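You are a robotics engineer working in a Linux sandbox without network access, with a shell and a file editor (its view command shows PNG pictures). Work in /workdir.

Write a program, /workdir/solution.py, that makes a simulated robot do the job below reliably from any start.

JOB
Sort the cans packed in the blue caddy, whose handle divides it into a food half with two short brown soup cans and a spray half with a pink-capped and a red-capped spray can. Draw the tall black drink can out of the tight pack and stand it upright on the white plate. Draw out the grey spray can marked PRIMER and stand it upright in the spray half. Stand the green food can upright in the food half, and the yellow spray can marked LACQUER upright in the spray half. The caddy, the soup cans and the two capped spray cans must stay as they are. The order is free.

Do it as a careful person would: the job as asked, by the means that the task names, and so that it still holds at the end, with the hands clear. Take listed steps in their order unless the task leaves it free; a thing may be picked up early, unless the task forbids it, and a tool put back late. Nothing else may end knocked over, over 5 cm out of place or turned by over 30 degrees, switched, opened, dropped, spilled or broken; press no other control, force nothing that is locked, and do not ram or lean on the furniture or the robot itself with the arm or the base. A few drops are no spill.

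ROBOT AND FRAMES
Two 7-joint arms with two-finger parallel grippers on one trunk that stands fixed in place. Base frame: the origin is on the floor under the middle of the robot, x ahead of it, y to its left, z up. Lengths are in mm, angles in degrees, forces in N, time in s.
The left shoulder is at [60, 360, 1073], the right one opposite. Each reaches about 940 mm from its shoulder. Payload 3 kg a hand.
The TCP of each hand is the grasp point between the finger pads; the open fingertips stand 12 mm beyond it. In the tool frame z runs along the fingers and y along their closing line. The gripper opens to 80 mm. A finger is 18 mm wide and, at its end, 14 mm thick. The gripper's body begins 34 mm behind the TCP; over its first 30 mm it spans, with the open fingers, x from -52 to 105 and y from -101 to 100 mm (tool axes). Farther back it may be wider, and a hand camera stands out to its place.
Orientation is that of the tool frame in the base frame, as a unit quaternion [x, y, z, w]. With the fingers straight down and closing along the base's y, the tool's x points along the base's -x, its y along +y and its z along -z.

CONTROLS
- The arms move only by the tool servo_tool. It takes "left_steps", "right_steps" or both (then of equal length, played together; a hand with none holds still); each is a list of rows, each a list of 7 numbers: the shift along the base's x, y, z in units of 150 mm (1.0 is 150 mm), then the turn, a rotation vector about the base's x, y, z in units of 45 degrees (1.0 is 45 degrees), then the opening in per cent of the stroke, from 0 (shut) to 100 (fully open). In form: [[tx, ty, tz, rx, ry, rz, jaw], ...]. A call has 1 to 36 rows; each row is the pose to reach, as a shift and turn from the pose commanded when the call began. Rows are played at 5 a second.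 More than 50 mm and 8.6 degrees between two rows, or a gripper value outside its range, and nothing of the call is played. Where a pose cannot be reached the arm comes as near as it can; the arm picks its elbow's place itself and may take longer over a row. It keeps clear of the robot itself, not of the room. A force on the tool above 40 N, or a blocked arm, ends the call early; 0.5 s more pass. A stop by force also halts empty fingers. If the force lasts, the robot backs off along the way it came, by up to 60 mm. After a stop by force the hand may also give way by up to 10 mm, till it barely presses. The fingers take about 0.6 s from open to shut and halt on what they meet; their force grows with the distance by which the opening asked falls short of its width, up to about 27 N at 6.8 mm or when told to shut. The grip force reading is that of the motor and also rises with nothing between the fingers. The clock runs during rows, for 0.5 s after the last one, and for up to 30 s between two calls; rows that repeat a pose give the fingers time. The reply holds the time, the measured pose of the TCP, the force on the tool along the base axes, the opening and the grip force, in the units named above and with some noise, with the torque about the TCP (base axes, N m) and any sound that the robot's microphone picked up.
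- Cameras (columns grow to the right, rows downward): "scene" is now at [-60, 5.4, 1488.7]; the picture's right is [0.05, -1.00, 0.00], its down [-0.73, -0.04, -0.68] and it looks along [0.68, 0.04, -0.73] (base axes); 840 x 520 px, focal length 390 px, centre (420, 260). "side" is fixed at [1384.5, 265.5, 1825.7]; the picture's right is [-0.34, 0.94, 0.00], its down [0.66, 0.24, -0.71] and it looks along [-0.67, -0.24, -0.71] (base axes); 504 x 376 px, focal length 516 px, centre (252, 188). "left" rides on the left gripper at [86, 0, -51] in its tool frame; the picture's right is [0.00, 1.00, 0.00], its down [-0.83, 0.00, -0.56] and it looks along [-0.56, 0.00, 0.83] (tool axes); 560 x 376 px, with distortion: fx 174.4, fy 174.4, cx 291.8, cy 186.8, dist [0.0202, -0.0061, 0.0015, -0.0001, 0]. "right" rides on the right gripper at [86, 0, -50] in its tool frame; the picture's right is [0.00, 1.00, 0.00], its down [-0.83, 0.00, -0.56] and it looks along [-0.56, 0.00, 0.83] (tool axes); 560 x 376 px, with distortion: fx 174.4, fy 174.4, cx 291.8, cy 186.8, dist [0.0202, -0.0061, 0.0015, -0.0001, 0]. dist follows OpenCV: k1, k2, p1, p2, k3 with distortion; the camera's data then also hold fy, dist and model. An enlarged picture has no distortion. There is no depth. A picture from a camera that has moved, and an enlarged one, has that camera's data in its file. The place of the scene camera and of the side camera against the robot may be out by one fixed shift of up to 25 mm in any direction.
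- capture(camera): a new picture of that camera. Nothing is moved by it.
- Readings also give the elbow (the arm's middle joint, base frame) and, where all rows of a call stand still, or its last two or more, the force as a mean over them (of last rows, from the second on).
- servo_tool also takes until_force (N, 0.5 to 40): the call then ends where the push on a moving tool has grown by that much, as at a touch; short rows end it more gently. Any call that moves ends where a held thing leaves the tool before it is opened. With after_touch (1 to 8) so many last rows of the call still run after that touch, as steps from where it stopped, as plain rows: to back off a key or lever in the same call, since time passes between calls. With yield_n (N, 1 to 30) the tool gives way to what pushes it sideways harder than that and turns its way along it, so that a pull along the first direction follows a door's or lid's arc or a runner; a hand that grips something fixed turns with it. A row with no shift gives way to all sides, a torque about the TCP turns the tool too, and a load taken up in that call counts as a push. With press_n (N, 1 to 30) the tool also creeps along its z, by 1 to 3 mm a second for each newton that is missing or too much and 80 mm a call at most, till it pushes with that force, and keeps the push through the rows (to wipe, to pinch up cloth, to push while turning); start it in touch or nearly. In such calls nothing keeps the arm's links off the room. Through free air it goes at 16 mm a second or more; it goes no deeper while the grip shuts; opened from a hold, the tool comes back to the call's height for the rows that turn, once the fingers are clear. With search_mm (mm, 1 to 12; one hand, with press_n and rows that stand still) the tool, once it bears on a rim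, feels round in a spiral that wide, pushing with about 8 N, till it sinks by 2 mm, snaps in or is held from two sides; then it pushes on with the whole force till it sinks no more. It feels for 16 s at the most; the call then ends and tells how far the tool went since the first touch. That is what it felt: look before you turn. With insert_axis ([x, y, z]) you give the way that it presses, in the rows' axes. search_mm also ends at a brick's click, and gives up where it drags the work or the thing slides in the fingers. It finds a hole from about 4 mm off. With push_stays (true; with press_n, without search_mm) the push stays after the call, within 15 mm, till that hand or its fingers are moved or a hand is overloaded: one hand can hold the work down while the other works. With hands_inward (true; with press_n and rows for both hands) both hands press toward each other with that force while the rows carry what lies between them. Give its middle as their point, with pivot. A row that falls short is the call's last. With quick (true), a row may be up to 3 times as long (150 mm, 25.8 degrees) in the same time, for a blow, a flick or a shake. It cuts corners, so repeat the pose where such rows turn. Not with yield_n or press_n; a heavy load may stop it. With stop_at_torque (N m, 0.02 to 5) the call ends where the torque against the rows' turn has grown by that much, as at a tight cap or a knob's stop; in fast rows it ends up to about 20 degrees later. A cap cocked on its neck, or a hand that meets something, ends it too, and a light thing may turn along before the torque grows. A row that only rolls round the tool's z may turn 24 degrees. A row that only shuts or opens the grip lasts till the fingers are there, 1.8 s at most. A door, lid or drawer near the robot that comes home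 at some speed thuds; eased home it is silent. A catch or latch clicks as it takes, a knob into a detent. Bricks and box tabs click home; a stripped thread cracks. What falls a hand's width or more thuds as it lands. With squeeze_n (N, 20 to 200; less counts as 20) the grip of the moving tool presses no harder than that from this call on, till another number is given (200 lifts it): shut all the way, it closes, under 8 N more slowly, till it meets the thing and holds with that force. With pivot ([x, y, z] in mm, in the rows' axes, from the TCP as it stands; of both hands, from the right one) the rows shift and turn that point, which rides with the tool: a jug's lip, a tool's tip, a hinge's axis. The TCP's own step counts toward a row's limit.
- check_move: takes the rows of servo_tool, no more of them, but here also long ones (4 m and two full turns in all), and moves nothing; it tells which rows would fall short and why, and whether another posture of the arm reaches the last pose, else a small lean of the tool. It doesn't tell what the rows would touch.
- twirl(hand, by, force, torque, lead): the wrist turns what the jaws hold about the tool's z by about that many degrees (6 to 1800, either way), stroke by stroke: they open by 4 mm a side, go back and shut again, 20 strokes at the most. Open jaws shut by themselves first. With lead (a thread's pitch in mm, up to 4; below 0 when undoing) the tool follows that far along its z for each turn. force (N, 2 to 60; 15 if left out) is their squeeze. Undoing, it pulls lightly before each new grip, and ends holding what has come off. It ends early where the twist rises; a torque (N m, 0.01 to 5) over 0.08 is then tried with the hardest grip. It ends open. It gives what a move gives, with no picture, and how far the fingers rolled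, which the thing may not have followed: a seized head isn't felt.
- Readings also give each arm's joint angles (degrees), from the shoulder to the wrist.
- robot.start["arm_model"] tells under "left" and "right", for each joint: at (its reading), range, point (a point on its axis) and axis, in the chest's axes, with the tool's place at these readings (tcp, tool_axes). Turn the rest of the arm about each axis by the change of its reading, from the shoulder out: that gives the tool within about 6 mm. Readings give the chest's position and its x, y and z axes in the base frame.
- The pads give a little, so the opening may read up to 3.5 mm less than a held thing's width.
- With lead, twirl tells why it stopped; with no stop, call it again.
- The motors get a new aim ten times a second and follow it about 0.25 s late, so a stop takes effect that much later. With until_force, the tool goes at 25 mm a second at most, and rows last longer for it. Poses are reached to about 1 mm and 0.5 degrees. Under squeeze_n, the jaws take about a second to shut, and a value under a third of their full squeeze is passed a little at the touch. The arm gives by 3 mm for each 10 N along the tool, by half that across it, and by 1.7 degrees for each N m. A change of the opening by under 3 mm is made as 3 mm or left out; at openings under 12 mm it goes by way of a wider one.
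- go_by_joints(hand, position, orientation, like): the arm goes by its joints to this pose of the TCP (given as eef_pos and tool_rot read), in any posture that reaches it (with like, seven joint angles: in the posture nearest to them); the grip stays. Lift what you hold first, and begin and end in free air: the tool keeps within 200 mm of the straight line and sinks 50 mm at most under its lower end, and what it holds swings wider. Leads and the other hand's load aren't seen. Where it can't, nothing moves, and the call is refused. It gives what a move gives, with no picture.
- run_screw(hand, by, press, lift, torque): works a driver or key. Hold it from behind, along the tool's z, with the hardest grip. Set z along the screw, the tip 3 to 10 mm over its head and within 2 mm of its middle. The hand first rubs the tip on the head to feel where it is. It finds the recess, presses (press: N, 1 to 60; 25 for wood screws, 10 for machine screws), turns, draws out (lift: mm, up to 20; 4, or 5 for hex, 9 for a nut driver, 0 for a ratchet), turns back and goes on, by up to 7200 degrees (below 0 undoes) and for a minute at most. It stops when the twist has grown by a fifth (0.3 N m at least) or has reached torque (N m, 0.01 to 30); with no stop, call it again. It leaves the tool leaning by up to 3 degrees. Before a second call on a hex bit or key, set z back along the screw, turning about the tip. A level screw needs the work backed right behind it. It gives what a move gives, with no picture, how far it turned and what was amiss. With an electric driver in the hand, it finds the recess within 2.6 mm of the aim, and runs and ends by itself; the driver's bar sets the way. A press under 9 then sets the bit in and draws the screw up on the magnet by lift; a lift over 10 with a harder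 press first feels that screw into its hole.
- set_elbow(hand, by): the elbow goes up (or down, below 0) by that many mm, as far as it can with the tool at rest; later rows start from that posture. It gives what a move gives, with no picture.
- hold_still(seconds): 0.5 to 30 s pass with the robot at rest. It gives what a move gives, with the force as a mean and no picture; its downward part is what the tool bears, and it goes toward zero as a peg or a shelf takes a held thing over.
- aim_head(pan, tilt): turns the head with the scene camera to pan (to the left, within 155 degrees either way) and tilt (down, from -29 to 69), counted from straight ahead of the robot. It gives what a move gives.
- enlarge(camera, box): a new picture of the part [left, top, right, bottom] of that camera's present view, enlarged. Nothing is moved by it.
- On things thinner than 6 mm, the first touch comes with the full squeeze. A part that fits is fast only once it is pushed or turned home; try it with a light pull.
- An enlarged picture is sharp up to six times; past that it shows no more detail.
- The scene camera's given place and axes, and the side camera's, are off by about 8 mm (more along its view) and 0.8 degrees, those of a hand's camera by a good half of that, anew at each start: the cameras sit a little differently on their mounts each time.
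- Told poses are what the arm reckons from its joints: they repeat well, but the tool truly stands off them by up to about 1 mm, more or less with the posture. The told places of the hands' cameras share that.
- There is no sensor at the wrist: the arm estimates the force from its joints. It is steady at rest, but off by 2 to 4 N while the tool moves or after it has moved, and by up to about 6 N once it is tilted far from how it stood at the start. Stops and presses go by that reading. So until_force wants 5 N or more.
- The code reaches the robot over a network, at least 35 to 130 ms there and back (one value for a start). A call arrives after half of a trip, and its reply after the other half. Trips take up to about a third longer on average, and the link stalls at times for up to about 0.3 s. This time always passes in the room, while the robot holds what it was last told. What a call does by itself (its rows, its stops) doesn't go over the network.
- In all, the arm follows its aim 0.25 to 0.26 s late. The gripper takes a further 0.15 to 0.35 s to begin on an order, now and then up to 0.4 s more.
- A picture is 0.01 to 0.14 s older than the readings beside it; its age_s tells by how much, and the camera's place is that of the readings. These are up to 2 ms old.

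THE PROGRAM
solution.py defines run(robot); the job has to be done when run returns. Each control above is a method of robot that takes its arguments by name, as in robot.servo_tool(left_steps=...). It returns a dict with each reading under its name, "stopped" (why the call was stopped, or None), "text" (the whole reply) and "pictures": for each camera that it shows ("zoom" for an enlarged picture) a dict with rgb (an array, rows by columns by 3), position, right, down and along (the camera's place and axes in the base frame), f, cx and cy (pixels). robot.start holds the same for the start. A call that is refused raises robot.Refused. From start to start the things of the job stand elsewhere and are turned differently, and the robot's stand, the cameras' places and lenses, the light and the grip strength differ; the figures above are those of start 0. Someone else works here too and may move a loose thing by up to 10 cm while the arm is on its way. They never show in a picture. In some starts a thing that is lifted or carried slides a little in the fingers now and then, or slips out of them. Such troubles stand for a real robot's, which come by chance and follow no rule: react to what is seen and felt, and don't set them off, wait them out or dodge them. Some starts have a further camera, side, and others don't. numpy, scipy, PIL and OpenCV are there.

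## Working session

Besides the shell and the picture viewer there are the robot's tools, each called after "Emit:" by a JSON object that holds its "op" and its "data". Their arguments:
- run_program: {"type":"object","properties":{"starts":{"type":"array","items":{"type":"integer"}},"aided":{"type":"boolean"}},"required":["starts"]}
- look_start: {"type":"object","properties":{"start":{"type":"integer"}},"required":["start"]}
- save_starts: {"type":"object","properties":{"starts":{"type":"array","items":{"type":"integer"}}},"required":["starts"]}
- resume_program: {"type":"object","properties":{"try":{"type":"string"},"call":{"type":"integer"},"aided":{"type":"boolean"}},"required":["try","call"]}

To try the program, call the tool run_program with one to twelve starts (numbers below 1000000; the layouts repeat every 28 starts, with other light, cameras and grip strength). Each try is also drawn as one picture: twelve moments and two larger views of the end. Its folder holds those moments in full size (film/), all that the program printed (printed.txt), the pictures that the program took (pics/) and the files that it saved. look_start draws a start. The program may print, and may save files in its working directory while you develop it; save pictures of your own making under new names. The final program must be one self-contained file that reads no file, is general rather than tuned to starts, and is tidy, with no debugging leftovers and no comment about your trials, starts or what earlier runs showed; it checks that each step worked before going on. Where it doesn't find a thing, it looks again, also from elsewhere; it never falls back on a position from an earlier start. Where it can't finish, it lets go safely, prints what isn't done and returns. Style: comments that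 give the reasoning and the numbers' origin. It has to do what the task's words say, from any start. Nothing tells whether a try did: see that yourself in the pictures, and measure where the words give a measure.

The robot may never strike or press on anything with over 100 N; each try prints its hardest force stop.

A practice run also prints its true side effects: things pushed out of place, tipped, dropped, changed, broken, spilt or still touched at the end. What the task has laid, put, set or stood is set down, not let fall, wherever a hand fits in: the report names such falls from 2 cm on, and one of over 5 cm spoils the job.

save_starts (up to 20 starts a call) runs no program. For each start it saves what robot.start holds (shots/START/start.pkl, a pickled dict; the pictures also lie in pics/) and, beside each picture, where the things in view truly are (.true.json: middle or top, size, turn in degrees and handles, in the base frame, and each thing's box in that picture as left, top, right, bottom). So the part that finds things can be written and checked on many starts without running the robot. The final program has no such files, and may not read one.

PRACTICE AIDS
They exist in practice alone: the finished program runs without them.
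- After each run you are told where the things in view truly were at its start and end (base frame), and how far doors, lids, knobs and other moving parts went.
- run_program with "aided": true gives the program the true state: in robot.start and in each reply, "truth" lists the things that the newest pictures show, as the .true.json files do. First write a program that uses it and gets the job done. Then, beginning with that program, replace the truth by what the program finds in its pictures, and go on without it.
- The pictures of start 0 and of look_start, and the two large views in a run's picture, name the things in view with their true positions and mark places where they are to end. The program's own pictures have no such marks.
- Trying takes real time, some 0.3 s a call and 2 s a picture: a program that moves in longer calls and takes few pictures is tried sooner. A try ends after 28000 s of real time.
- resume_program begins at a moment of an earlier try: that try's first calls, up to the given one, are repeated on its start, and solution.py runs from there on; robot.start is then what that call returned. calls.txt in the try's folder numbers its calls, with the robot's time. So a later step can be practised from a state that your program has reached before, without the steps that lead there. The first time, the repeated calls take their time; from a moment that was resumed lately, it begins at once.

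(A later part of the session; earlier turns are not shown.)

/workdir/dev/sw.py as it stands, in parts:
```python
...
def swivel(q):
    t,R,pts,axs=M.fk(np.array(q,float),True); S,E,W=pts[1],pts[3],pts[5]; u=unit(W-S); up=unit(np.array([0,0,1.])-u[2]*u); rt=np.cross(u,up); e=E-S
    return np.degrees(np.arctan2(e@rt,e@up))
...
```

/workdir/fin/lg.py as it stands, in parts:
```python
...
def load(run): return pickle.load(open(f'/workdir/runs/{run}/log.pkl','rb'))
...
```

```bash
cd /workdir; cat fin/debug.py; cat fin/lg.py; cat dev/sw.py; cat dev/ik.py; ls runs runs/012* shots | head -120
```

```text
# ======== development hooks ========
import pickle as _pk, time as _tm
_LOG=[]; _J=[]
def _t(): return _J[0].link.readings['time_s']
_search=search
def search(shape,views,feet):
    f,s=_search(shape,views,feet); far=feet[apart(feet,f)>25]; far=far[::1+len(far)//4000]
    s2=_search(shape,views,far)[1] if len(far) else 0
    _LOG.append(('search',[n for n in SHAPES if SHAPES[n] is shape][0],[v.no for v in views],f,s,s2,_t())); return f,s
_look=Arm.look
def _look2(self):
    v=_look(self); v.no=sum(l[0]=='view' for l in _LOG)
    d={k:(x if k!='rgb' else x.astype(np.uint8)) for k,x in v.__dict__.items() if k not in('maps','open')}
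    _LOG.append(('view',self.side,d,self.width,self.camera,_t())); return v
Arm.look=_look2
def _wrap(cls,name,what):
    f=getattr(cls,name)
    def g(self,*a,**k):
        r=f(self,*a,**k); _LOG.append((name,what(self,r,*a),_t())); return r
    setattr(cls,name,g)
_wrap(Load,'measure_slide',lambda s,r:(s.name,int(s.slide),s.arm.width))
_wrap(Job,'feel_down',lambda s,r,l:(l.name,round(float(r),1)))
_wrap(Job,'choose_yaw',lambda s,r,n,g,*a:(n,r,round(float(s.scene.clearance(n,g,r)),1)))
_wrap(Job,'take',lambda s,r,arm,n,*a:(n,arm.width,s.link.readings[arm.side+'_finger_force']))
_wrap(Scene,'route',lambda s,r,n,*a:(n,r[1]))
_wrap(Job,'find_caddy',lambda s,r:s.scene.caddy.round(1))
_wrap(Job,'survey',lambda s,r:s.scene.caddy.round(2))
_call=Link.call
def _call2(self,control,**a):
    if len(_LOG)>2500 or self.readings['time_s']>900: raise RuntimeError('budget')
    try: r=_call(self,control,**a)
    except Trouble as e: _LOG.append(('refused',str(e),_t())); raise
    _LOG.append(('call',control,{k:v for k,v in r.items() if k not in('pictures','text','truth')} if control!='check_move' else r['text'],_t())); return r
Link.call=_call2
_init=Job.__init__
def _init2(self,robot): _init(self,robot); _J.append(self)
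Job.__init__=_init2
_run=run
def run(robot):
    try: _run(robot)
    finally: _pk.dump(_LOG,open('log.pkl','wb'))
import pickle,sys,numpy as np
from scipy.spatial.transform import Rotation as Rot
np.set_printoptions(suppress=True,linewidth=200)
def load(run): return pickle.load(open(f'/workdir/runs/{run}/log.pkl','rb'))
def show(run,t0=0,t1=1e9,calls=False):
    L=load(run); C=np.zeros(3); last={}
    for l in L:
        if l[0]=='survey': C=l[1][:3]
    for l in L:
        t=l[-1]
        if l[0]=='call' and l[1]!='check_move' and 'left_eef_pos' in l[2]:
            r=l[2]; side=max(('left','right'),key=lambda s:np.abs(np.r_[r[s+'_joint angles'],r[s+'_gripper_width']]-last.get(s,0)).sum())
            for s in('left','right'): last[s]=np.r_[r[s+'_joint angles'],r[s+'_gripper_width']]
        if not t0<=t<=t1: continue
        if l[0]=='search': print(f'{t:.0f} see {l[1][:5]} v{l[2][0]} {(l[3]-C)[:2].round(1)} {l[4]:.2f}/{l[5]:.2f}')
        elif l[0]=='view': pass
        elif l[0]=='call':
            r=l[2]
            if l[1]=='check_move':
                if 'short' in r: print('   check',r[:150])
            elif 'left_eef_pos' in r and(calls or(r['stopped'] and 'as was asked' not in r['stopped'])):
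                R=Rot.from_quat(r[side+'_tool_rot']).as_matrix()
                print(f'{t:.0f} {l[1][:5]} {side[0]} {(r[side+"_eef_pos"]-C).round().astype(int)} y{np.degrees(np.arctan2(-R[0,1],R[1,1])):.0f} p{np.degrees(np.arcsin(min(1,-R[2,2]))):.0f} w{r[side+"_gripper_width"]:.0f} q{np.round(r[side+"_joint angles"]).astype(int)} el{np.round(r[side+"_elbow"]).astype(int)} {(r["stopped"] or "")[17:70]}')
        else: print(f'{t:.0f}',*l[:-1])
if __name__=='__main__': show(sys.argv[1],*map(float,sys.argv[2:]))
from ik import *
sys.path.insert(0,'../fin'); import main as F
np.set_printoptions(suppress=True,linewidth=200)
M=Model('right')
def swivel(q):
    t,R,pts,axs=M.fk(np.array(q,float),True); S,E,W=pts[1],pts[3],pts[5]; u=unit(W-S); up=unit(np.array([0,0,1.])-u[2]*u); rt=np.cross(u,up); e=E-S
    return np.degrees(np.arctan2(e@rt,e@up))
def gap(q,C):
    t,R,pts,axs=M.fk(np.array(q,float),True); P=np.linspace(pts[3],pts[5],40)
    return np.hypot(np.maximum(C[0]-141-P[:,0],0),np.maximum(P[:,1]-(C[1]-550),0)).min()
def follow(q,pose,n=15):
    t,R=M.fk(q); rv=Rot.from_matrix(pose[1]@R.T).as_rotvec()
    for i in range(1,n+1): q,e=M.ik(t+(pose[0]-t)*i/n,Rot.from_rotvec(rv*i/n).as_matrix()@R,q)
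    return q,e
if __name__=='__main__':
  C=np.array([620,240,839.3])
  for q in([21,25,19,92,7,20,-21],[1,44,44,76,15,49,-73],[2,49,43,80,15,42,-77],[32,13,21,98,-13,51,22],[43,29,1,104,-53,4,55],[28,14,23,94,-24,29,24],[12,24,30,82,-4,32,-12],[12,28,29,92,-5,19,-13],[-3,45,50,79,8,44,-66]):
    print(q,round(swivel(q)),round(gap(q,C)))
  G=F.SPRAY_GRIP; U=F.UP; slot=C+[71,-114,4]; f=C+[-59,-36,4]
  q=np.array([43,29,1,104,-53,4,55.])
  for pose in(G.pose(f+236*U,40),G.pose(slot+236*U,50),G.pose(slot+135*U,50),G.pose(slot+75*U,95),G.pose(slot,95)):
    q,e=follow(q,pose); print(q.round(),round(swivel(q)),round(gap(q,C)),round(e,1))
import pickle,numpy as np,sys
from geo import *
from scipy.optimize import least_squares
st=pickle.load(open('/workdir/shots/0/start.pkl','rb'))
class Model:
    def __init__(s,side):
        m=st['arm_model'][side]; s.at=np.array(m['at']); s.rng=np.array(m['range']); s.pt=np.array(m['point'])+[0,0,1073]
        s.ax=np.array([unit(a) for a in m['axis']]); s.tcp=np.array(m['tcp'])+[0,0,1073]; s.R0=np.array(m['tool_axes']).T
    def fk(s,q,full=False):
        Rs=Rot.from_rotvec(s.ax*np.radians(q-s.at)[:,None]).as_matrix(); R=np.eye(3); t=np.zeros(3); pts=[];axs=[]
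        for i in range(7):
            pts.append(R@s.pt[i]+t); axs.append(R@s.ax[i]); t=R@(s.pt[i]-Rs[i]@s.pt[i])+t; R=R@Rs[i]
        return (R@s.tcp+t,R@s.R0)+((np.array(pts),np.array(axs)) if full else ())
    def ik(s,p,R,q0,n=80):
        q=np.array(q0,float); mid=s.rng.mean(1)
        for k in range(n):
            t,Q,pts,axs=s.fk(q,True); e=np.r_[p-t,300*Rot.from_matrix(R@Q.T).as_rotvec()]
            if np.linalg.norm(e)<.05: break
            J=np.vstack([np.cross(axs,t-pts).T,300*axs.T])
            dq=np.degrees(J.T@np.linalg.solve(J@J.T+400*np.eye(6),e)); dq*=min(1,10/abs(dq).max())
            q=np.clip(q+dq,s.rng[:,0]+1,s.rng[:,1]-1)
        return q,np.linalg.norm(e)
if __name__=='__main__':
  M=Model('right')
  for C in[(620,140),(720,190),(720,240)]:
    C=np.array([*C,0])
    for up in(True,False):
      for name,foot,yaw,p in[('primer',(-59,-36,843),40,30),('slot',(71,-116,843),90,30),('slot',(71,-116,843),90,40),('lacq',(95,-252,839),20,30)]:
        o=[]
        for j7 in ([-170,110] if up else [0]):
            q,e=M.ik(*pose(C+foot,150,yaw,p,up,5),[25,20,10,90,0,40,j7]); o.append(f'{np.round(q).astype(int)} e{e:.0f}')
        print(C[:2],'up' if up else 'dn',name,p,*o)
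runs:
003_start9
004_start9
005_start9
006_start0
007_start3
008_start13
008_start19
008_start5
009_start19
010_start19
011_start41
011_start47
012_start69
012_start75

runs/012_start69:
calls.txt
film
film.png
log.pkl
pics
printed.txt
solution.py

runs/012_start75:
calls.txt
film
film.png
log.pkl
pics
printed.txt
solution.py

shots:
0
1
10
11
12
13
14
15
16
17
18
19
2
20
21
22
23
24
25
26
27
28
29
3
30
31
32
33
34
35
36
37
38
39
4
5
6
7
8
9
```

```bash
cd /workdir/fin; python3 lg.py 012_start69 0 400 1 | cut -c1-170 | head -150; cat ../runs/012_start69/printed.txt
```

```text
1 servo r [ -44 -377  295] y-0 p90 w80 q[ 19   0   4 109   0  71  24] el[ 137 -327 1389] 
4 servo l [-299  141  411] y-0 p90 w80 q[ -2 -52  -2 136  -1  96  -3] el[-138  357 1333] 
5 servo r [ -44 -377  410] y-0 p90 w80 q[19  1  4 91  0 88 24] el[ 140 -326 1388] 
7 servo r [-300 -377  409] y-0 p90 w80 q[ 24 -39  11 128   7  91  33] el[ -71 -402 1369] 
8 servo l [-301  120  410] y-0 p90 w80 q[ -1 -53   1 136   0  97  -1] el[-141  356 1330] 
10 servo r [-300 -600  410] y-0 p90 w80 q[ 19 -54 -10 136  -8  98  12] el[-131 -442 1325] 
10 find_caddy [640.  180.  792.5 -41. ]
13 servo l [ 30  10 313] y-41 p90 w80 q[  8   7   2  97   0  76 -30] el[ 179  339 1376] 
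14 servo l [ 29  12 312] y-41 p90 w80 q[  8   6   2  98   0  75 -30] el[ 176  340 1378] 
17 servo l [  4 -47 293] y-111 p90 w80 q[  9   5   8 103  -1  72 -94] el[ 167  332 1380] 
19 servo l [-104 -112  292] y-71 p80 w80 q[ 12 -13  12 125  11  61 -52] el[  65  341 1399] 
21 servo l [  36 -102  284] y-41 p90 w80 q[ 10  14  12  92  -2  74 -19] el[ 210  317 1360] 
24 servo l [  37 -102  300] y-41 p70 w80 q[  7   4  12 109   9  49 -27] el[ 159  330 1383] 
26 servo l [-39  60 359] y-0 p90 w80 q[  0  -7   6 108   0  79   6] el[ 103  351 1397] 
29 servo l [-301  120  410] y-0 p90 w80 q[  0 -53   0 136   0  96   0] el[-141  358 1330] 
31 servo r [-101 -290  360] y-0 p85 w80 q[ 26  -4   9 105  -2  75  35] el[ 107 -323 1394] 
32 servo r [-100 -290  360] y-0 p85 w80 q[ 26  -4   9 105  -2  75  35] el[ 107 -323 1394] 
34 servo r [ -21 -300  340] y-60 p90 w80 q[23 10  6 90 -1 80 90] el[ 181 -298 1370] 
37 servo r [   0 -250  329] y0 p90 w80 q[22 20 12 78 -4 83 34] el[ 222 -275 1344] 
39 servo r [ -20 -221  341] y80 p90 w80 q[ 18  20  22  77  -7  84 -41] el[ 222 -276 1344] 
39 see red c v2 [57.2 48.8] 0.94/0.38
39 see pink  v2 [ 50.5 114.6] 0.72/0.44
39 see prime v2 [-59.3 -36.3] 0.78/0.75
39 see drink v2 [-58.6  36.3] 0.84/0.44
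39 see soup  v2 [-58.9 112.7] 0.90/0.85
39 see soup  v2 [ -59.7 -113.2] 0.85/0.41
39 see lacqu v6 [ 106.1 -235. ] 0.87/0.36
39 see green v6 [ -82.5 -250.3] 0.63/0.34
39 see plate v6 [  20.8 -423.4] 1.08/0.91
39 survey [620.   240.12 839.88  -0.06]
50 servo r [  48 -276  300] y35 p70 w76 q[14 13 15 99 -1 49 -6] el[ 198 -304 1364] 
50 see green v10 [  15.7 -362. ] 0.51/0.44
50 see plate v10 [  20.4 -423.8] 0.86/0.57
50 see lacqu v10 [ 106.5 -235.4] 0.99/0.44
50 choose_yaw ('lacquer', 34, 26.1)
52 servo r [  68 -261  300] y34 p45 w76 q[ 12  11  18 113   5  12 -12] el[ 191 -307 1368] 
53 set_e r [  68 -261  299] y34 p45 w76 q[ 12  11  18 113   5  12 -11] el[ 191 -307 1367] 
53 see lacqu v11 [ 107.2 -235.7] 1.02/0.44
55 servo r [  68 -261  199] y34 p45 w76 q[ 13  20  16 117   3  -1 -11] el[ 231 -296 1344] 
56 set_e r [  68 -261  199] y34 p45 w76 q[ 13  20  16 117   3  -1 -11] el[ 231 -296 1344] 
56 see lacqu v12 [ 107.2 -235. ] 0.91/0.67
57 servo r [  78 -254  187] y34 p45 w76 q[ 14  23  16 115   3  -2 -11] el[ 244 -292 1334] 
60 servo r [ 105 -238  155] y34 p45 w76 q[ 18  30  11 108   2  -2 -10] el[ 272 -272 1305] 
61 servo r [ 105 -237  155] y34 p45 w76 q[ 18  30  11 108   2  -2 -10] el[ 272 -272 1305] 
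63 servo r [ 104 -237  155] y34 p45 w63 q[ 18  30  11 108   2  -2 -10] el[ 272 -272 1305] 
63 take ('lacquer', 63.2, 33.3)
64 servo r [ 104 -237  176] y34 p45 w63 q[ 18  28  12 108   2   0 -10] el[ 263 -276 1314] 
64 measure_slide ('lacquer', 0, 63.2)
64 route ('lacquer', 150)
66 servo r [ 105 -237  305] y34 p46 w63 q[ 20  18  10 102   4  16 -10] el[ 220 -288 1348] 
66 measure_slide ('lacquer', 0, 63.2)
67 servo r [  86 -178  306] y50 p45 w63 q[ 13  22  23  97  14  20 -30] el[ 237 -287 1338] 
69 servo r [  69 -117  306] y50 p45 w63 q[ 21  25  19  92   7  20 -21] el[ 243 -261 1325] 
70 set_e r [  69 -117  305] y50 p45 w63 q[ 21  25  19  92   7  20 -21] el[ 243 -261 1325] 
70 servo r [  69 -117  295] y50 p45 w63 q[ 21  26  19  92   7  19 -21] el[ 244 -260 1323] 
72 servo r [  70 -117  234] y95 p45 w63 q[  1  44  44  76  15  49 -73] el[ 323 -297 1256] 
74 servo r [  71 -118  184] y95 p45 w63 q[  1  47  43  79  15  44 -76] el[ 332 -298 1244] 
76 servo r [  71 -117  161] y95 p45 w63 q[  2  49  43  80  15  42 -77] el[ 336 -297 1235] (right hand): the force on the tool changed by as muc
76 feel_down ('lacquer', 1.4)
78 servo r [  71 -117  161] y95 p45 w72 q[  1  49  43  80  15  41 -78] el[ 336 -298 1235] 
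79 servo r [  71 -118  235] y95 p45 w72 q[  1  44  44  76  15  48 -73] el[ 322 -298 1258] 
81 servo r [  71 -117  300] y50 p45 w72 q[ 21  26  19  91   6  20 -20] el[ 246 -260 1322] 
83 servo r [  26 -168  299] y50 p70 w72 q[ 23  21  15  88   0  53 -14] el[ 223 -268 1341] 
83 see green v16 [-133.5 -130.3] 0.29/0.22
83 see plate v16 [  34.3 -313.9] 0.38/0.37
83 see lacqu v16 [  69.3 -114.1] 0.89/0.32
86 servo r [-101 -290  360] y-0 p85 w72 q[ 24  -4  10 106  -2  75  35] el[ 106 -323 1394] 
89 servo r [-299 -600  410] y-0 p90 w72 q[ 16 -53  -9 136  -7  97  10] el[-133 -428 1328] 
92 servo l [-41  61 361] y-0 p90 w80 q[  0  -8   6 108   1  79   6] el[ 100  352 1397] 
94 servo l [  70 -113  300] y0 p70 w80 q[  9  10  13 101 -13  51  29] el[ 189  319 1370] 
94 see green v17 [  32.6 -349.3] 0.39/0.37
94 see plate v17 [  19.3 -424.1] 1.00/0.62
94 see lacqu v17 [  69.7 -114.1] 1.02/0.31
94 choose_yaw ('lacquer', 0, 14.8)
96 servo l [  64 -115  300] y0 p70 w80 q[ 10   9  14 103 -13  51  29] el[ 184  320 1372] 
97 set_e l [  64 -115  300] y0 p70 w80 q[ 10   9  14 103 -13  51  29] el[ 185  320 1372] 
97 see lacqu v18 [  70.  -114.5] 1.00/0.20
99 servo l [  64 -115  232] y-0 p85 w80 q[ 9 18 14 96 -7 62 25] el[ 231  314 1348] 
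100 set_e l [  64 -115  232] y-0 p85 w80 q[ 9 18 14 96 -7 62 25] el[ 231  314 1348] 
100 see lacqu v19 [  69.7 -114.5] 1.03/0.21
101 servo l [  64 -114  217] y0 p85 w80 q[ 9 19 14 96 -8 61 26] el[ 235  312 1344] 
104 servo l [  68 -115  173] y-0 p85 w80 q[ 9 22 13 98 -8 56 26] el[ 249  310 1335] 
105 servo l [  68 -114  173] y-0 p85 w80 q[ 9 22 13 99 -8 55 26] el[ 248  311 1335] 
106 servo l [  69 -114  173] y-0 p85 w63 q[ 9 22 13 99 -8 55 25] el[ 249  311 1335] 
106 take ('lacquer', 62.9, 33.0)
108 servo l [  68 -114  181] y0 p85 w63 q[ 9 22 13 98 -8 56 26] el[ 246  311 1337] 
109 servo l [ 68 -95 183] y0 p85 w63 q[  8  20  13 100  -8  56  24] el[ 241  317 1341] 
110 servo l [ 68 -75 183] y0 p85 w63 q[  6  19  12 102  -7  55  22] el[ 236  322 1345] 
112 servo l [ 68 -57 191] y-0 p85 w45 q[  5  18  12 103  -6  55  19] el[ 231  328 1349] (left hand): the held thing left the tool; the comman
115 servo l [ 69 -57 198] y-0 p84 w72 q[  5  17  12 102  -5  55  18] el[ 229  329 1351] 
116 servo l [ 68 -56 222] y-0 p85 w72 q[  5  16  12 100  -5  59  19] el[ 223  329 1354] 
117 servo l [ 70 -57 235] y-0 p85 w72 q[ 5 16 12 99 -4 60 18] el[ 221  329 1356] 
118 servo l [ 69 -57 299] y-0 p70 w72 q[  6   6  12 106  -9  49  22] el[ 174  332 1378] 
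120 servo l [ 70 -56 301] y0 p70 w80 q[  5   6  12 106  -9  49  22] el[ 174  332 1378] 
120 see green v21 [  37.8 -306.9] 0.36/0.33
120 see plate v21 [  20.4 -424.1] 0.93/0.57
120 see lacqu v21 [ 68.7 -68.8] 0.86/0.32
120 choose_yaw ('lacquer', 0, 15.5)
121 servo l [ 62 -69 299] y0 p70 w80 q[  6   6  12 107 -10  48  24] el[ 170  330 1379] 
122 set_e l [ 62 -69 300] y0 p70 w80 q[  6   6  12 107 -10  48  24] el[ 170  330 1379] 
122 see lacqu v22 [ 68.7 -68.8] 0.94/0.21
123 servo l [ 63 -70 232] y-0 p85 w80 q[  6  16  12 100  -5  61  20] el[ 219  325 1356] 
124 set_e l [ 63 -69 232] y-0 p85 w80 q[  6  16  12 100  -6  61  20] el[ 219  325 1356] 
124 see lacqu v23 [ 68.4 -68.8] 0.77/0.20
125 servo l [ 64 -68 218] y0 p85 w80 q[  6  16  12 100  -6  59  21] el[ 224  325 1353] 
128 servo l [ 66 -69 172] y-0 p85 w80 q[  6  19  12 103  -7  53  21] el[ 237  323 1345] 
129 servo l [ 68 -69 172] y-0 p85 w80 q[  6  20  12 103  -7  53  21] el[ 238  323 1344] 
131 servo l [ 68 -69 172] y-0 p85 w63 q[  6  19  12 103  -7  53  21] el[ 238  323 1344] 
131 take ('lacquer', 62.9, 32.7)
132 servo l [ 68 -69 182] y0 p85 w63 q[  6  19  12 102  -7  55  21] el[ 236  323 1345] 
133 servo l [ 67 -60 183] y0 p85 w63 q[  6  18  12 103  -6  54  20] el[ 233  326 1348] 
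134 servo l [ 67 -53 183] y-0 p85 w63 q[  5  18  12 104  -6  54  19] el[ 232  328 1349] 
135 servo l [ 67 -44 183] y0 p85 w63 q[  5  17  11 104  -6  54  19] el[ 229  330 1351] 
136 servo l [ 67 -36 182] y-0 p85 w63 q[  4  17  11 104  -6  54  18] el[ 230  332 1350] 
138 servo l [ 68 -37 172] y-0 p85 w63 q[  4  18  11 105  -6  53  18] el[ 233  332 1349] (left hand): the force on the tool changed by as much
138 feel_down ('lacquer', -0.3)
139 servo l [ 67 -36 172] y-0 p85 w72 q[  4  18  11 105  -6  52  18] el[ 232  332 1349] 
141 servo l [ 66 -36 235] y-0 p85 w72 q[  4  14  11 101  -4  61  17] el[ 215  333 1359] 
142 servo l [ 68 -36 300] y-0 p70 w72 q[  4   5  11 108  -8  48  20] el[ 167  336 1381] 
143 servo l [ 68 -37 300] y-0 p70 w72 q[  4   5  11 108  -8  48  20] el[ 168  336 1380] 
143 see green v25 [  37.5 -303.2] 0.36/0.28
143 see plate v25 [  17.4 -423. ] 0.91/0.57
143 see lacqu v25 [ 67.6 -36.2] 0.93/0.34
145 servo l [-39  61 361] y0 p89 w72 q[  0  -7   6 108   1  79   6] el[ 102  351 1397] 
147 servo l [-300  119  408] y-0 p90 w72 q[ -1 -53   1 136   0  96  -1] el[-141  356 1330] 
150 servo r [-101 -292  360] y-0 p85 w72 q[ 22  -4  12 106  -2  75  35] el[ 105 -323 1394] 
152 servo r [-117  -75  300] y35 p70 w77 q[ 32  13  21  98 -13  51  22] el[ 168 -259 1364] 
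152 see green v26 [ -82.9 -248.8] 0.60/0.43
152 see plate v26 [  20.  -421.5] 0.76/0.52
152 see prime v26 [-59.3 -35.9] 0.98/0.48
152 choose_yaw ('primer', 40, 3.9)
154 servo r [-95 -67 301] y40 p45 w77 q[ 32  10  16 112 -30  14  33] el[ 162 -269 1370] 
155 set_e r [-94 -66 301] y40 p45 w77 q[ 32  10  16 112 -30  15  33] el[ 162 -269 1369] 
155 see prime v27 [-59.3 -36.3] 0.92/0.36
157 servo r [-94 -65 202] y40 p45 w77 q[ 42  18   3 113 -52   5  54] el[ 191 -238 1347] 
158 set_e r [-94 -65 202] y40 p45 w77 q[ 42  18   3 113 -52   5  54] el[ 191 -238 1347] 
158 see prime v28 [-58.9 -35.9] 0.79/0.53
159 servo r [-86 -59 191] y40 p45 w77 q[ 42  21   2 111 -53   5  55] el[ 199 -230 1338] 
162 servo r [-61 -38 160] y40 p45 w77 q[ 43  29   1 104 -53   4  55] el[ 223 -205 1310] 
163 servo r [-61 -38 159] y40 p45 w77 q[ 43  29   1 104 -53   4  55] el[ 224 -206 1310] 
165 servo r [-61 -38 159] y40 p45 w64 q[ 43  29   1 104 -53   4  55] el[ 224 -206 1310] 
165 take ('primer', 63.5, 32.7)
166 servo r [-62 -38 179] y40 p45 w64 q[ 41  27   4 104 -50   6  52] el[ 220 -215 1318] 
166 measure_slide ('primer', 0, 63.5)
166 route ('primer', 240)
169 servo r [-62 -38 395] y40 p45 w64 q[ 28  14  23  94 -24  29  24] el[ 179 -260 1360] 
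169 measure_slide ('primer', 0, 63.5)
171 servo r [  4 -77 397] y50 p45 w64 q[16 19 30 90 -6 29 -4] el[ 211 -273 1349] 
172 servo r [  68 -118  395] y50 p45 w64 q[ 12  24  30  82  -4  32 -12] el[ 242 -279 1332] 
173 set_e r [  69 -118  395] y50 p45 w64 q[ 12  24  30  82  -4  32 -12] el[ 242 -278 1331] 
primer: stopped in row 3 (left hand): the held thing left the tool; the commanded pose is now the measured one
primer: stopped in row 6 (right hand): the arm was blocked (forearm on something outside); the commanded pose is now the measured one
primer: stopped in row 6 (right hand): the arm was blocked (forearm on something outside); the commanded pose is now the measured one
primer: the right arm fell short of a pose
primer: the right arm fell short of a pose
drink can: there is no clear grip on the drink can
drink can: there is no clear grip on the drink can
drink can: there is no clear grip on the drink can
drink can: there is no clear grip on the drink can
drink can: there is no clear grip on the drink can
green can: there is no room for the green can
green can: there is no room for the green can
green can: there is no room for the green can
green can: there is no room for the green can
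green can: there is no room for the green can
The lacquer stands in the spray half.
Not done: the primer does not stand in the spray half.
Not done: the drink can does not stand on the plate.
Not done: the green can does not stand in the food half.
```

```bash
cd /workdir/dev; python3 -c "
import pickle,numpy as np
np.set_printoptions(suppress=True,linewidth=200)
st=pickle.load(open('/workdir/shots/0/start.pkl','rb'))
for k,v in st['arm_model']['right'].items(): print(k,v)
for i in range(40):
    st=pickle.load(open(f'/workdir/shots/{i}/start.pkl','rb'))
    print(i,st['left_eef_pos'],st['right_eef_pos'],list(st['pictures']),np.round(st['pictures']['scene']['position']), np.round(st['right_joint angles']), st['chest position'])
"; cat ../fin/mock.py
```

```text
at [12.43, -19.41, 7.64, 133.22, 2.76, 66.04, 18.53]
range [[-164.0, 164.0], [-99.0, 99.0], [-164.0, 164.0], [6.0, 174.0], [-164.0, 164.0], [-33.0, 179.0], [-209.0, 119.0]]
point [[60.0, -360.0, 0.0], [60.0, -360.0, 0.0], [-42.5, -382.6, 298.0], [30.4, -355.3, 325.2], [393.7, -229.4, 244.7], [393.7, -229.4, 244.7], [477.1, -201.5, 137.7]]
axis [[0.0, 0.0, 1.0], [-0.2152, 0.9766, 0.0], [-0.3245, -0.0715, 0.9432], [-0.3358, 0.9409, -0.0442], [0.8666, 0.2902, -0.4058], [-0.3176, 0.9482, -0.0002], [0.0003, -0.0001, -1.0]]
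slides [False, False, False, False, False, False, False]
tcp [477.2, -201.5, 37.7]
tool_axes [[-1.0, 0.0001, -0.0003], [0.0001, 1.0, -0.0001], [0.0003, -0.0001, -1.0]]
0 [605.3, 291.9, 1131.3] [477.1, -201.5, 1110.8] ['scene', 'right', 'left', 'side'] [ -60.    5. 1489.] [ 12. -19.   8. 133.   3.  66.  18.] [-0.0, -0.0, 1072.9]
1 [592.1, 335.3, 1181.6] [645.1, -166.7, 1151.7] ['scene', 'right', 'left', 'side'] [ -47.   12. 1513.] [14. 10.  4. 94. -1. 76. 19.] [-0.0, -0.0, 1072.9]
2 [500.5, 283.1, 1175.0] [608.8, -181.1, 1124.1] ['scene', 'right', 'left', 'side'] [ 791.  176. 1798.] [ 14.   3.   4. 107.  -0.  70.  18.] [0.2, -0.1, 1073.0]
3 [517.5, 257.5, 1143.6] [525.8, -118.5, 1096.2] ['scene', 'right', 'left', 'side'] [ -69.   21. 1480.] [ 22.  -5.   5. 121.   0.  64.  27.] [-0.0, 0.1, 1073.0]
4 [596.5, 327.5, 1143.8] [672.8, -146.1, 1158.1] ['scene', 'right', 'left', 'side'] [ -55.   -0. 1496.] [16. 17.  4. 84. -1. 80. 20.] [0.2, 0.0, 1072.9]
5 [462.3, 298.1, 1150.6] [489.0, -177.7, 1151.6] ['scene', 'right', 'left', 'side'] [1869.  776. 1627.] [ 12. -17.  10. 125.   3.  72.  20.] [-0.1, 0.1, 1073.0]
6 [428.9, 288.0, 1121.4] [623.9, -245.8, 1116.7] ['scene', 'right', 'left', 'side'] [1220. -309. 1328.] [  6.   3.   5. 108.  -0.  69.  12.] [-0.0, -0.0, 1073.1]
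7 [518.3, 291.9, 1092.1] [598.8, -159.6, 1171.4] ['scene', 'right', 'left', 'side'] [1402. -268. 1261.] [ 16.   2.   5. 101.  -0.  77.  21.] [-0.0, 0.2, 1073.0]
8 [576.8, 321.8, 1082.6] [636.3, -204.9, 1113.3] ['scene', 'right', 'left', 'side'] [1374. -233. 1258.] [ 11.   7.   5. 104.  -1.  70.  16.] [-0.1, 0.1, 1073.2]
9 [620.4, 275.8, 1175.8] [663.9, -220.0, 1115.7] ['scene', 'right', 'left', 'side'] [1284. -292. 1267.] [ 9. 11.  5. 98. -1. 71. 14.] [0.1, 0.1, 1073.1]
10 [612.5, 321.7, 1154.3] [632.4, -196.8, 1115.1] ['scene', 'right', 'left', 'side'] [1490.  662. 1392.] [ 11.   7.   5. 104.  -1.  70.  16.] [-0.1, -0.1, 1072.8]
11 [526.1, 238.6, 1152.0] [563.2, -217.6, 1139.9] ['scene', 'right', 'left', 'side'] [1334.  381. 1272.] [ 11.  -7.   5. 116.   1.  71.  15.] [-0.0, 0.0, 1073.2]
12 [519.1, 337.8, 1155.6] [528.0, -143.3, 1095.7] ['scene', 'right', 'left', 'side'] [ -66.   14. 1482.] [ 19.  -6.   6. 122.   1.  64.  24.] [-0.0, -0.0, 1073.0]
13 [408.6, 322.9, 1179.7] [600.7, -128.1, 1125.9] ['scene', 'right', 'left', 'side'] [1251. -260. 1364.] [ 19.   5.   5. 104.  -0.  71.  24.] [0.0, -0.1, 1073.1]
14 [533.8, 224.0, 1120.0] [448.6, -184.6, 1155.4] ['scene', 'right', 'left', 'side'] [1412. -289. 1312.] [ 16. -24.   7. 131.   3.  73.  22.] [0.0, 0.1, 1073.1]
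15 [513.6, 233.7, 1131.5] [548.2, -233.4, 1117.2] ['scene', 'right', 'left', 'side'] [1484.  657. 1308.] [  9.  -9.   6. 122.   1.  67.  14.] [-0.0, 0.3, 1073.0]
16 [499.6, 236.2, 1111.1] [607.9, -248.1, 1090.2] ['scene', 'right', 'left', 'side'] [ -56.   -7. 1495.] [  7.   1.   5. 114.   0.  65.  12.] [0.1, 0.0, 1072.9]
17 [536.9, 265.6, 1085.3] [496.0, -176.6, 1189.6] ['scene', 'right', 'left', 'side'] [1319.  109. 1357.] [ 11. -16.  10. 119.   3.  77.  20.] [0.1, 0.1, 1073.1]
18 [590.7, 236.5, 1152.5] [480.4, -201.3, 1183.9] ['scene', 'right', 'left', 'side'] [1664. -389. 1454.] [ 10. -20.  10. 123.   3.  77.  18.] [-0.0, 0.1, 1073.1]
19 [628.4, 217.7, 1113.3] [531.8, -277.9, 1084.5] ['scene', 'right', 'left', 'side'] [1381. -262. 1296.] [  5. -12.   5. 130.   1.  62.   9.] [0.0, -0.0, 1073.2]
20 [549.0, 372.7, 1086.3] [542.1, -122.0, 1139.0] ['scene', 'right', 'left', 'side'] [1324. -159. 1319.] [ 21.  -4.   5. 113.   0.  71.  26.] [-0.0, -0.1, 1073.0]
21 [461.4, 332.4, 1140.0] [571.7, -99.4, 1129.2] ['scene', 'right', 'left', 'side'] [ -66.   18. 1483.] [ 23.   3.   4. 107.  -0.  71.  27.] [-0.1, -0.0, 1073.0]
22 [472.4, 313.6, 1102.9] [546.8, -168.1, 1153.8] ['scene', 'right', 'left', 'side'] [ -56.   29. 1502.] [ 15.  -7.   6. 114.   1.  73.  21.] [-0.1, 0.0, 1073.1]
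23 [543.3, 267.8, 1134.4] [564.6, -181.9, 1152.6] ['scene', 'right', 'left', 'side'] [ 825.  244. 1782.] [ 14.  -5.   5. 112.   0.  73.  19.] [-0.1, -0.1, 1073.0]
24 [537.4, 231.7, 1142.2] [591.3, -289.1, 1132.9] ['scene', 'right', 'left', 'side'] [ -62.  -10. 1486.] [  5.  -4.   3. 114.   0.  70.   8.] [-0.2, -0.2, 1072.8]
25 [572.8, 282.8, 1091.7] [488.0, -164.0, 1170.7] ['scene', 'right', 'left', 'side'] [ -63.    8. 1485.] [ 13. -17.  10. 122.   3.  75.  22.] [0.1, -0.0, 1073.2]
26 [598.5, 267.6, 1155.8] [536.2, -181.2, 1123.6] ['scene', 'right', 'left', 'side'] [1782.  963. 1537.] [ 15.  -9.   5. 121.   1.  68.  20.] [-0.1, -0.0, 1073.0]
27 [455.5, 306.3, 1167.0] [555.6, -200.5, 1150.5] ['scene', 'right', 'left', 'side'] [ -60.    3. 1488.] [ 12.  -7.   6. 115.   1.  72.  17.] [0.1, -0.1, 1073.1]
28 [554.6, 285.3, 1187.9] [557.7, -152.1, 1160.3] ['scene', 'right', 'left', 'side'] [ -48.  -19. 1512.] [ 17.  -4.   5. 110.   0.  74.  22.] [-0.2, 0.1, 1073.0]
29 [583.6, 316.0, 1093.8] [519.7, -169.2, 1114.9] ['scene', 'right', 'left', 'side'] [1171.  644. 1230.] [ 17. -10.   5. 124.   1.  67.  22.] [-0.0, 0.1, 1073.0]
30 [482.6, 251.3, 1188.6] [549.2, -239.7, 1140.0] ['scene', 'right', 'left', 'side'] [1598. -475. 1364.] [  8. -10.   6. 120.   1.  70.  13.] [0.1, -0.0, 1072.9]
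31 [563.3, 283.8, 1115.8] [526.5, -224.9, 1189.3] ['scene', 'right', 'left', 'side'] [ 593.  122. 2227.] [  7. -14.   8. 116.   2.  78.  15.] [-0.2, 0.1, 1073.2]
32 [554.5, 370.3, 1186.6] [537.1, -124.9, 1131.7] ['scene', 'right', 'left', 'side'] [ -57.  -10. 1494.] [ 21.  -5.   5. 115.   0.  70.  26.] [-0.1, 0.1, 1072.9]
33 [459.7, 237.3, 1132.1] [668.3, -200.7, 1083.3] ['scene', 'right', 'left', 'side'] [1662. -391. 1406.] [11. 14.  4. 99. -1. 68. 15.] [-0.1, -0.1, 1073.1]
34 [563.1, 244.4, 1169.9] [596.9, -227.5, 1175.0] ['scene', 'right', 'left', 'side'] [1276.   95. 1352.] [  9.  -2.   5. 105.   0.  76.  14.] [0.0, -0.1, 1073.0]
35 [446.4, 286.7, 1159.1] [638.1, -185.2, 1120.5] ['scene', 'right', 'left', 'side'] [1514.  682. 1449.] [ 12.   8.   5. 101.  -1.  71.  17.] [0.0, -0.1, 1072.9]
36 [583.4, 316.9, 1166.1] [615.2, -163.4, 1170.3] ['scene', 'right', 'left', 'side'] [ 624.  115. 2212.] [15.  5.  5. 98. -0. 77. 20.] [0.0, -0.2, 1073.0]
37 [563.2, 297.7, 1100.7] [521.3, -170.2, 1083.3] ['scene', 'right', 'left', 'side'] [ 511.  122. 2219.] [ 17.  -9.   5. 127.   1.  62.  22.] [0.0, -0.1, 1073.0]
38 [609.4, 343.1, 1185.5] [490.1, -198.6, 1106.0] ['scene', 'right', 'left', 'side'] [1468.  729. 1314.] [ 12. -17.   8. 132.   3.  65.  18.] [-0.2, 0.0, 1073.1]
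39 [548.2, 244.4, 1185.7] [503.6, -211.1, 1102.5] ['scene', 'right', 'left', 'side'] [1350. -306. 1344.] [ 10. -15.   8. 130.   2.  65.  16.] [0.0, 0.2, 1073.1]
import main as M, numpy as np, pickle, sys
from scipy.spatial.transform import Rotation as Rot
st=pickle.load(open('../shots/0/start.pkl','rb'))
class Robot:
    class Refused(Exception): pass
    def __init__(s,C=(670,190),lac=(24,-256),gre=(-70,-250),pla=(-59,-438),faults={}):
        s.C=np.array([*C,839.3]); s.faults=faults; s.n=0; s.t=0
        s.T={n:s.C+q for n,q in {'lacquer':(*lac,0),'green can':(*gre,0),'plate':(*pla,0),'primer':(-59,-36,4),'drink can':(-58,36,4),'soup can':(-59,-113,4),'other soup can':(-58,113,4),'red cap':(59,49,4),'pink cap':(52,116,4)}.items()}
        s.A={k:dict(p=np.array(st[k+'_eef_pos']),R=Rot.from_quat(st[k+'_tool_rot']).as_matrix(),w=80,held=None) for k in('left','right')}
        s.start=s.reply(); s.minc=1e9; s.grabs=0
    def reply(s,stop=None):
        r=dict(stopped=stop,text='',time_s=s.t)
        for k,a in s.A.items(): r.update({k+'_eef_pos':list(a['p']),k+'_tool_rot':list(Rot.from_matrix(a['R']).as_quat()),k+'_gripper_width':a['w'],k+'_finger_force':0})
        return r
    def ground(s,f):
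        q=f-s.C
        return 839.3+(4 if abs(q[0])<130 and abs(q[1])<180 else 6 if M.apart(f,s.T['plate'])<60 else 0)
    def servo_tool(s,left_steps=None,right_steps=None,until_force=None):
        s.n+=1; k='left' if left_steps else 'right'; rows=np.array(left_steps or right_steps); a=s.A[k]; p0,R0=a['p'].copy(),a['R'].copy()
        assert len(rows)<=36 and s.n<1500; d=np.diff(np.vstack([np.zeros(7),rows]),axis=0); s.t+=.6+.2*len(rows)
        assert np.linalg.norm(d[:,:3],axis=1).max()*150<50 and np.linalg.norm(d[:,3:6],axis=1).max()*45<8.6
        for r in rows:
            a['p']=p0+r[:3]*150; a['R']=Rot.from_rotvec(r[3:6]*45,degrees=True).as_matrix()@R0; w=r[6]*.8
            if a['held'] and w>60: n=a['held']; assert s.T[n][2]-s.ground(s.T[n])<3,'drop'; a['held']=None
            if not a['held']:
                a['w']=w
                if w==0:
                    for n,f in s.T.items():
                        if M.apart(f,a['p'])<10 and a['p'][2]-f[2]<175: a['held']=n; a['rel']=a['R'].T@(f-a['p']); a['w']=2*M.SHAPES[n].radius-.7; s.grabs+=1; a['up']=0; a['R0']=a['R']
            n=a['held']
            if n:
                f=a['p']+a['R']@a['rel']; g=s.ground(f); fault=s.faults.get(s.grabs)
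                if fault and f[2]-g>fault[1]:
                    s.faults.pop(s.grabs)
                    if fault[0]=='out': a['held']=None; a['w']=0; s.T[n]=np.array([*f[:2],g]); return s.reply('the held thing left the tool')
                    if fault[0]=='block': return s.reply('the arm was blocked')
                    a['rel']=a['rel']-a['R'].T@M.UP*fault[0]; f=a['p']+a['R']@a['rel']
                if f[2]<g-.5:
                    if until_force: a['p'][2]+=g-f[2]; s.T[n]=np.array([*f[:2],g]); return s.reply('changed by as much as was asked')
                    a['rel']=a['rel']+a['R'].T@M.UP*(g-f[2]); f[2]=g
                s.T[n]=f
            sc=M.Scene(np.r_[s.C,0]); sc.feet=s.T; sc.wall=-550 if a['p'][0]>s.C[0]-200 else -1e9
            hand=np.vstack([M.BODY,*sum(M.finger_cuts(max(a['w'],50)),[])])@a['R'].T+a['p']
            c=sc.distance(hand,n).min()
            if n: c=min(c,sc.distance(M.circle(M.SHAPES[n].radius,8)+s.T[n]+[0,0,20*(n=='drink can')],n).min())
            if c<2.5 and c<s.minc-.2: s.minc=c; print('   tight',round(c,1),k,n,(a['p']-s.C).round(),a['w'])
        s.minc=1e9
        return s.reply()
    def check_move(s,**k): return dict(text='ok')
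    def set_elbow(s,**k): s.t+=1.5; return s.reply()
    def aim_head(s,**k): return s.reply()
    def capture(s,camera):
        s.n+=1; f=s.faults.pop(('look',sum(1 for _ in s.__dict__.setdefault('looks',[]))),None); s.looks.append(1)
        if f: s.T[f[0]]=s.T[f[0]]+f[1]
        return dict(pictures={camera:st['pictures'][camera]})
def go(**k):
    R=Robot(**k)
    def search(shape,views,feet):
        for n,f in R.T.items():
            if M.SHAPES[n] is shape and M.apart(feet,f).min()<5: return f.copy(),1
        return feet[0],.3
    M.search=search; M.find_caddy_roughly=lambda v:(np.r_[R.C,0],1); M.fit_caddy=lambda v,n:(np.r_[R.C,0],1)
    M.align_on_fingers=lambda v:(np.array([86,0,-50]),np.array([[0,1,0],[-.83,0,-.56],[-.56,0,.83]]).T)
    def ms(l): l.slide=max(0,l.slide+l.foot[2]-R.T[l.name][2])
    M.Load.measure_slide=ms
    M.run(R); print(R.n,'calls',round(R.t),'s',{n[:3]:(f-R.C).round().tolist() for n,f in R.T.items() if n in M.GOALS})
if __name__=='__main__':
    go()
    go(lac=(-104,-355),gre=(-34,-236),pla=(59,-433),faults={1:('out',10),2:(17,10),3:(12,100),4:('out',5),7:('block',200),('look',12):('lacquer',[60,60,0])})
```

```bash
cd /workdir/dev; cat > t_el.py <<'E'
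from sw import *
import pickle
L=pickle.load(open('../runs/012_start69/log.pkl','rb')); prev=None
for l in L:
    if l[0]=='call' and l[1]!='check_move' and 'left_eef_pos' in l[2]:
        q=l[2]['right_joint angles']
        if l[1]=='set_elbow' and prev is not None and abs(swivel(prev))>9: print(round(l[-1]),round(swivel(prev),1),round(swivel(q),1))
        prev=q
E
python3 t_el.py; grep -n -i "elbow" ../runs/010_start19/calls.txt ../runs/009_start19/calls.txt | head; grep -i "elbow" ../runs/010_start19/printed.txt | head; grep -n "elbow" ../runs/010_start19/solution.py; cd ../fin; python3 lg.py 012_start69 172 200 1 | cut -c1-170
```

```text
97 16.9 16.9
100 16.9 16.9
122 16.9 16.9
124 16.9 16.9
173 13.1 13.1
220 23.2 17.9
246 9.5 1.6
../runs/009_start19/calls.txt:56:56 76.4 s set_elbow
../runs/009_start19/calls.txt:57:57 78.2 s set_elbow
../runs/009_start19/calls.txt:58:58 79.1 s set_elbow
172 servo r [  68 -118  395] y50 p45 w64 q[ 12  24  30  82  -4  32 -12] el[ 242 -279 1332] 
173 set_e r [  69 -118  395] y50 p45 w64 q[ 12  24  30  82  -4  32 -12] el[ 242 -278 1331] 
175 servo r [  69 -117  294] y50 p45 w64 q[ 12  28  29  92  -5  19 -13] el[ 258 -276 1319] 
177 servo r [  71 -118  242] y90 p45 w64 q[ -3  45  50  79   8  44 -66] el[ 324 -311 1259] (right hand): the arm was blocked (forearm on somethi
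179 servo r [  69 -117  294] y50 p45 w64 q[ 16  27  24  92   0  19 -16] el[ 251 -268 1321] 
181 servo r [  68 -117  395] y50 p45 w64 q[ 17  23  25  82   0  32 -14] el[ 236 -272 1333] 
183 servo r [  4 -77 397] y50 p45 w64 q[21 18 25 90 -2 29 -7] el[ 206 -267 1350] 
184 servo r [-61 -38 396] y40 p45 w63 q[ 34  14  16  94 -21  28  22] el[ 173 -256 1361] 
187 servo r [-64 -38 179] y40 p45 w63 q[ 46  26  -2 106 -44   4  48] el[ 210 -207 1319] 
188 servo r [-62 -38 171] y53 p45 w63 q[ 27  30  20 106 -36   2  23] el[ 247 -235 1310] (right hand): the force on the tool changed by as muc
190 servo r [-63 -37 168] y55 p45 w63 q[ 23  31  24 107 -35   2  18] el[ 255 -241 1306] (right hand): the force on the tool changed by as muc
191 servo r [-62 -39 166] y58 p46 w63 q[ 20  31  27 107 -34   2  14] el[ 261 -246 1304] (right hand): the force on the tool changed by as muc
192 servo r [-64 -38 163] y64 p46 w63 q[ 10  35  38 106 -33   4   3] el[ 283 -267 1293] (right hand): the force on the tool changed by as muc
192 feel_down ('primer', 3.5)
194 servo r [-64 -37 164] y64 p46 w72 q[ 11  35  38 106 -33   5   3] el[ 282 -266 1293] 
195 servo r [-65 -37 235] y64 p47 w72 q[  4  31  48 105 -28  13  -1] el[ 265 -285 1316] 
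196 servo r [-64 -37 300] y50 p46 w72 q[ 13  21  38 102 -28  18  17] el[ 219 -271 1344] 
198 servo r [-120  -75  300] y35 p70 w77 q[ 16  15  39  99 -20  52  27] el[ 183 -271 1362] 
198 see green v32 [ -82.2 -247.7] 0.65/0.54
198 see plate v32 [  22.7 -421.9] 0.76/0.53
198 see prime v32 [-59.5 -37.1] 1.00/0.51
198 choose_yaw ('primer', 40, 4.8)
200 servo r [-95 -66 300] y40 p45 w77 q[ 17  12  32 111 -38  17  38] el[ 175 -279 1368] 
```

```bash
cd /workdir/dev; cat > t_el.py <<'E'
from sw import *
import pickle
L=pickle.load(open('../runs/012_start69/log.pkl','rb')); prev=None
for l in L:
    if l[0]=='call' and l[1]!='check_move' and 'left_eef_pos' in l[2]:
        q=l[2]['right_joint angles']
        if l[1]=='set_elbow' and prev is not None : print(round(l[-1]),round(swivel(prev),1),round(swivel(q),1),np.round(pe),np.round(l[2]['right_elbow']))
        prev=q; pe=l[2]['right_elbow']
E
python3 t_el.py; sed -n 50,62p ../runs/009_start19/calls.txt; grep -i -B2 -A4 "elbow" ../runs/009_start19/printed.txt | cut -c1-250 | head -60;  grep -n "elbow" ../runs/009_start19/solution.py
```

```text
53 3.6 3.6 [ 191. -307. 1368.] [ 191. -307. 1367.]
56 5.4 5.4 [ 231. -296. 1344.] [ 231. -296. 1344.]
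70 8.3 8.4 [ 243. -261. 1325.] [ 243. -261. 1325.]
97 16.9 16.9 [-132. -428. 1328.] [-132. -428. 1328.]
100 16.9 16.9 [-132. -428. 1328.] [-132. -428. 1328.]
122 16.9 16.9 [-132. -428. 1328.] [-132. -428. 1328.]
124 16.9 16.9 [-132. -428. 1328.] [-132. -428. 1328.]
155 2.9 3.0 [ 162. -269. 1370.] [ 162. -269. 1369.]
158 1.0 1.0 [ 191. -238. 1347.] [ 191. -238. 1347.]
173 13.1 13.1 [ 242. -279. 1332.] [ 242. -278. 1331.]
201 6.6 6.6 [ 175. -279. 1368.] [ 175. -279. 1368.]
203 5.9 5.9 [ 207. -254. 1345.] [ 207. -255. 1345.]
220 23.2 17.9 [ 263. -302. 1322.] [ 252. -290. 1328.]
246 9.5 1.6 [ 190. -282. 1362.] [ 161. -260. 1367.]
249 -2.2 -2.1 [ 180. -224. 1344.] [ 180. -224. 1344.]
264 8.2 8.2 [ 232. -265. 1334.] [ 232. -265. 1334.]
291 6.5 6.5 [ 178. -277. 1366.] [ 179. -277. 1366.]
294 4.7 4.8 [ 207. -249. 1342.] [ 207. -249. 1342.]
50 66.2 s servo_tool
51 67.8 s servo_tool
52 69.9 s servo_tool
53 71.7 s servo_tool
54 72.5 s servo_tool
55 74.7 s servo_tool
56 76.4 s set_elbow
57 78.2 s set_elbow
58 79.1 s set_elbow
left_finger_force: 0.0
left_joint angles: [-9.0, -37.6, -0.7, 127.5, -0.4, 89.8, -9.7]
left_elbow: [-66.0, 340.8, 137 [9.9, -532.0, 1345.8] [55.7, -42.9, -42.2, 148.9, -38.3, 23.6, 10.4]
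78.2 time_s: 78.2
left_eef_pos: [400.1, 419.8, 1250.0]
left_tool_rot: [0.001, 1.0, 0.0, 0.002]
left_wrist_force: [0.1, -0.6, 1.5]
--
left_finger_force: 0.1
left_joint angles: [-9.0, -37.6, -0.7, 127.5, -0.4, 89.8, -9.6]
left_elbow: [-66.0, 340.8, 137 [-30.2, -424.1, 1380.2] [26.8, -33.9, -12.0, 150.9, 11.9, 18.7, -25.6]
79.1 time_s: 79.1
left_eef_pos: [400.1, 419.8, 1250.0]
left_tool_rot: [0.001, 1.0, 0.0, 0.002]
left_wrist_force: [0.0, -0.6, 1.5]
--
left_finger_force: 0.1
left_joint angles: [-9.0, -37.6, -0.7, 127.5, -0.4, 89.8, -9.7]
left_elbow: [-66.0, 340.8, 1374. [-30.2, -425.0, 1380.0] [26.8, -33.9, -12.0, 150.9, 11.7, 18.7, -25.5]
160:        r=robot.set_elbow(hand='right',by=by); print(r['time_s'],r['text'][:300],r['right_elbow'],r['right_joint angles'])
```

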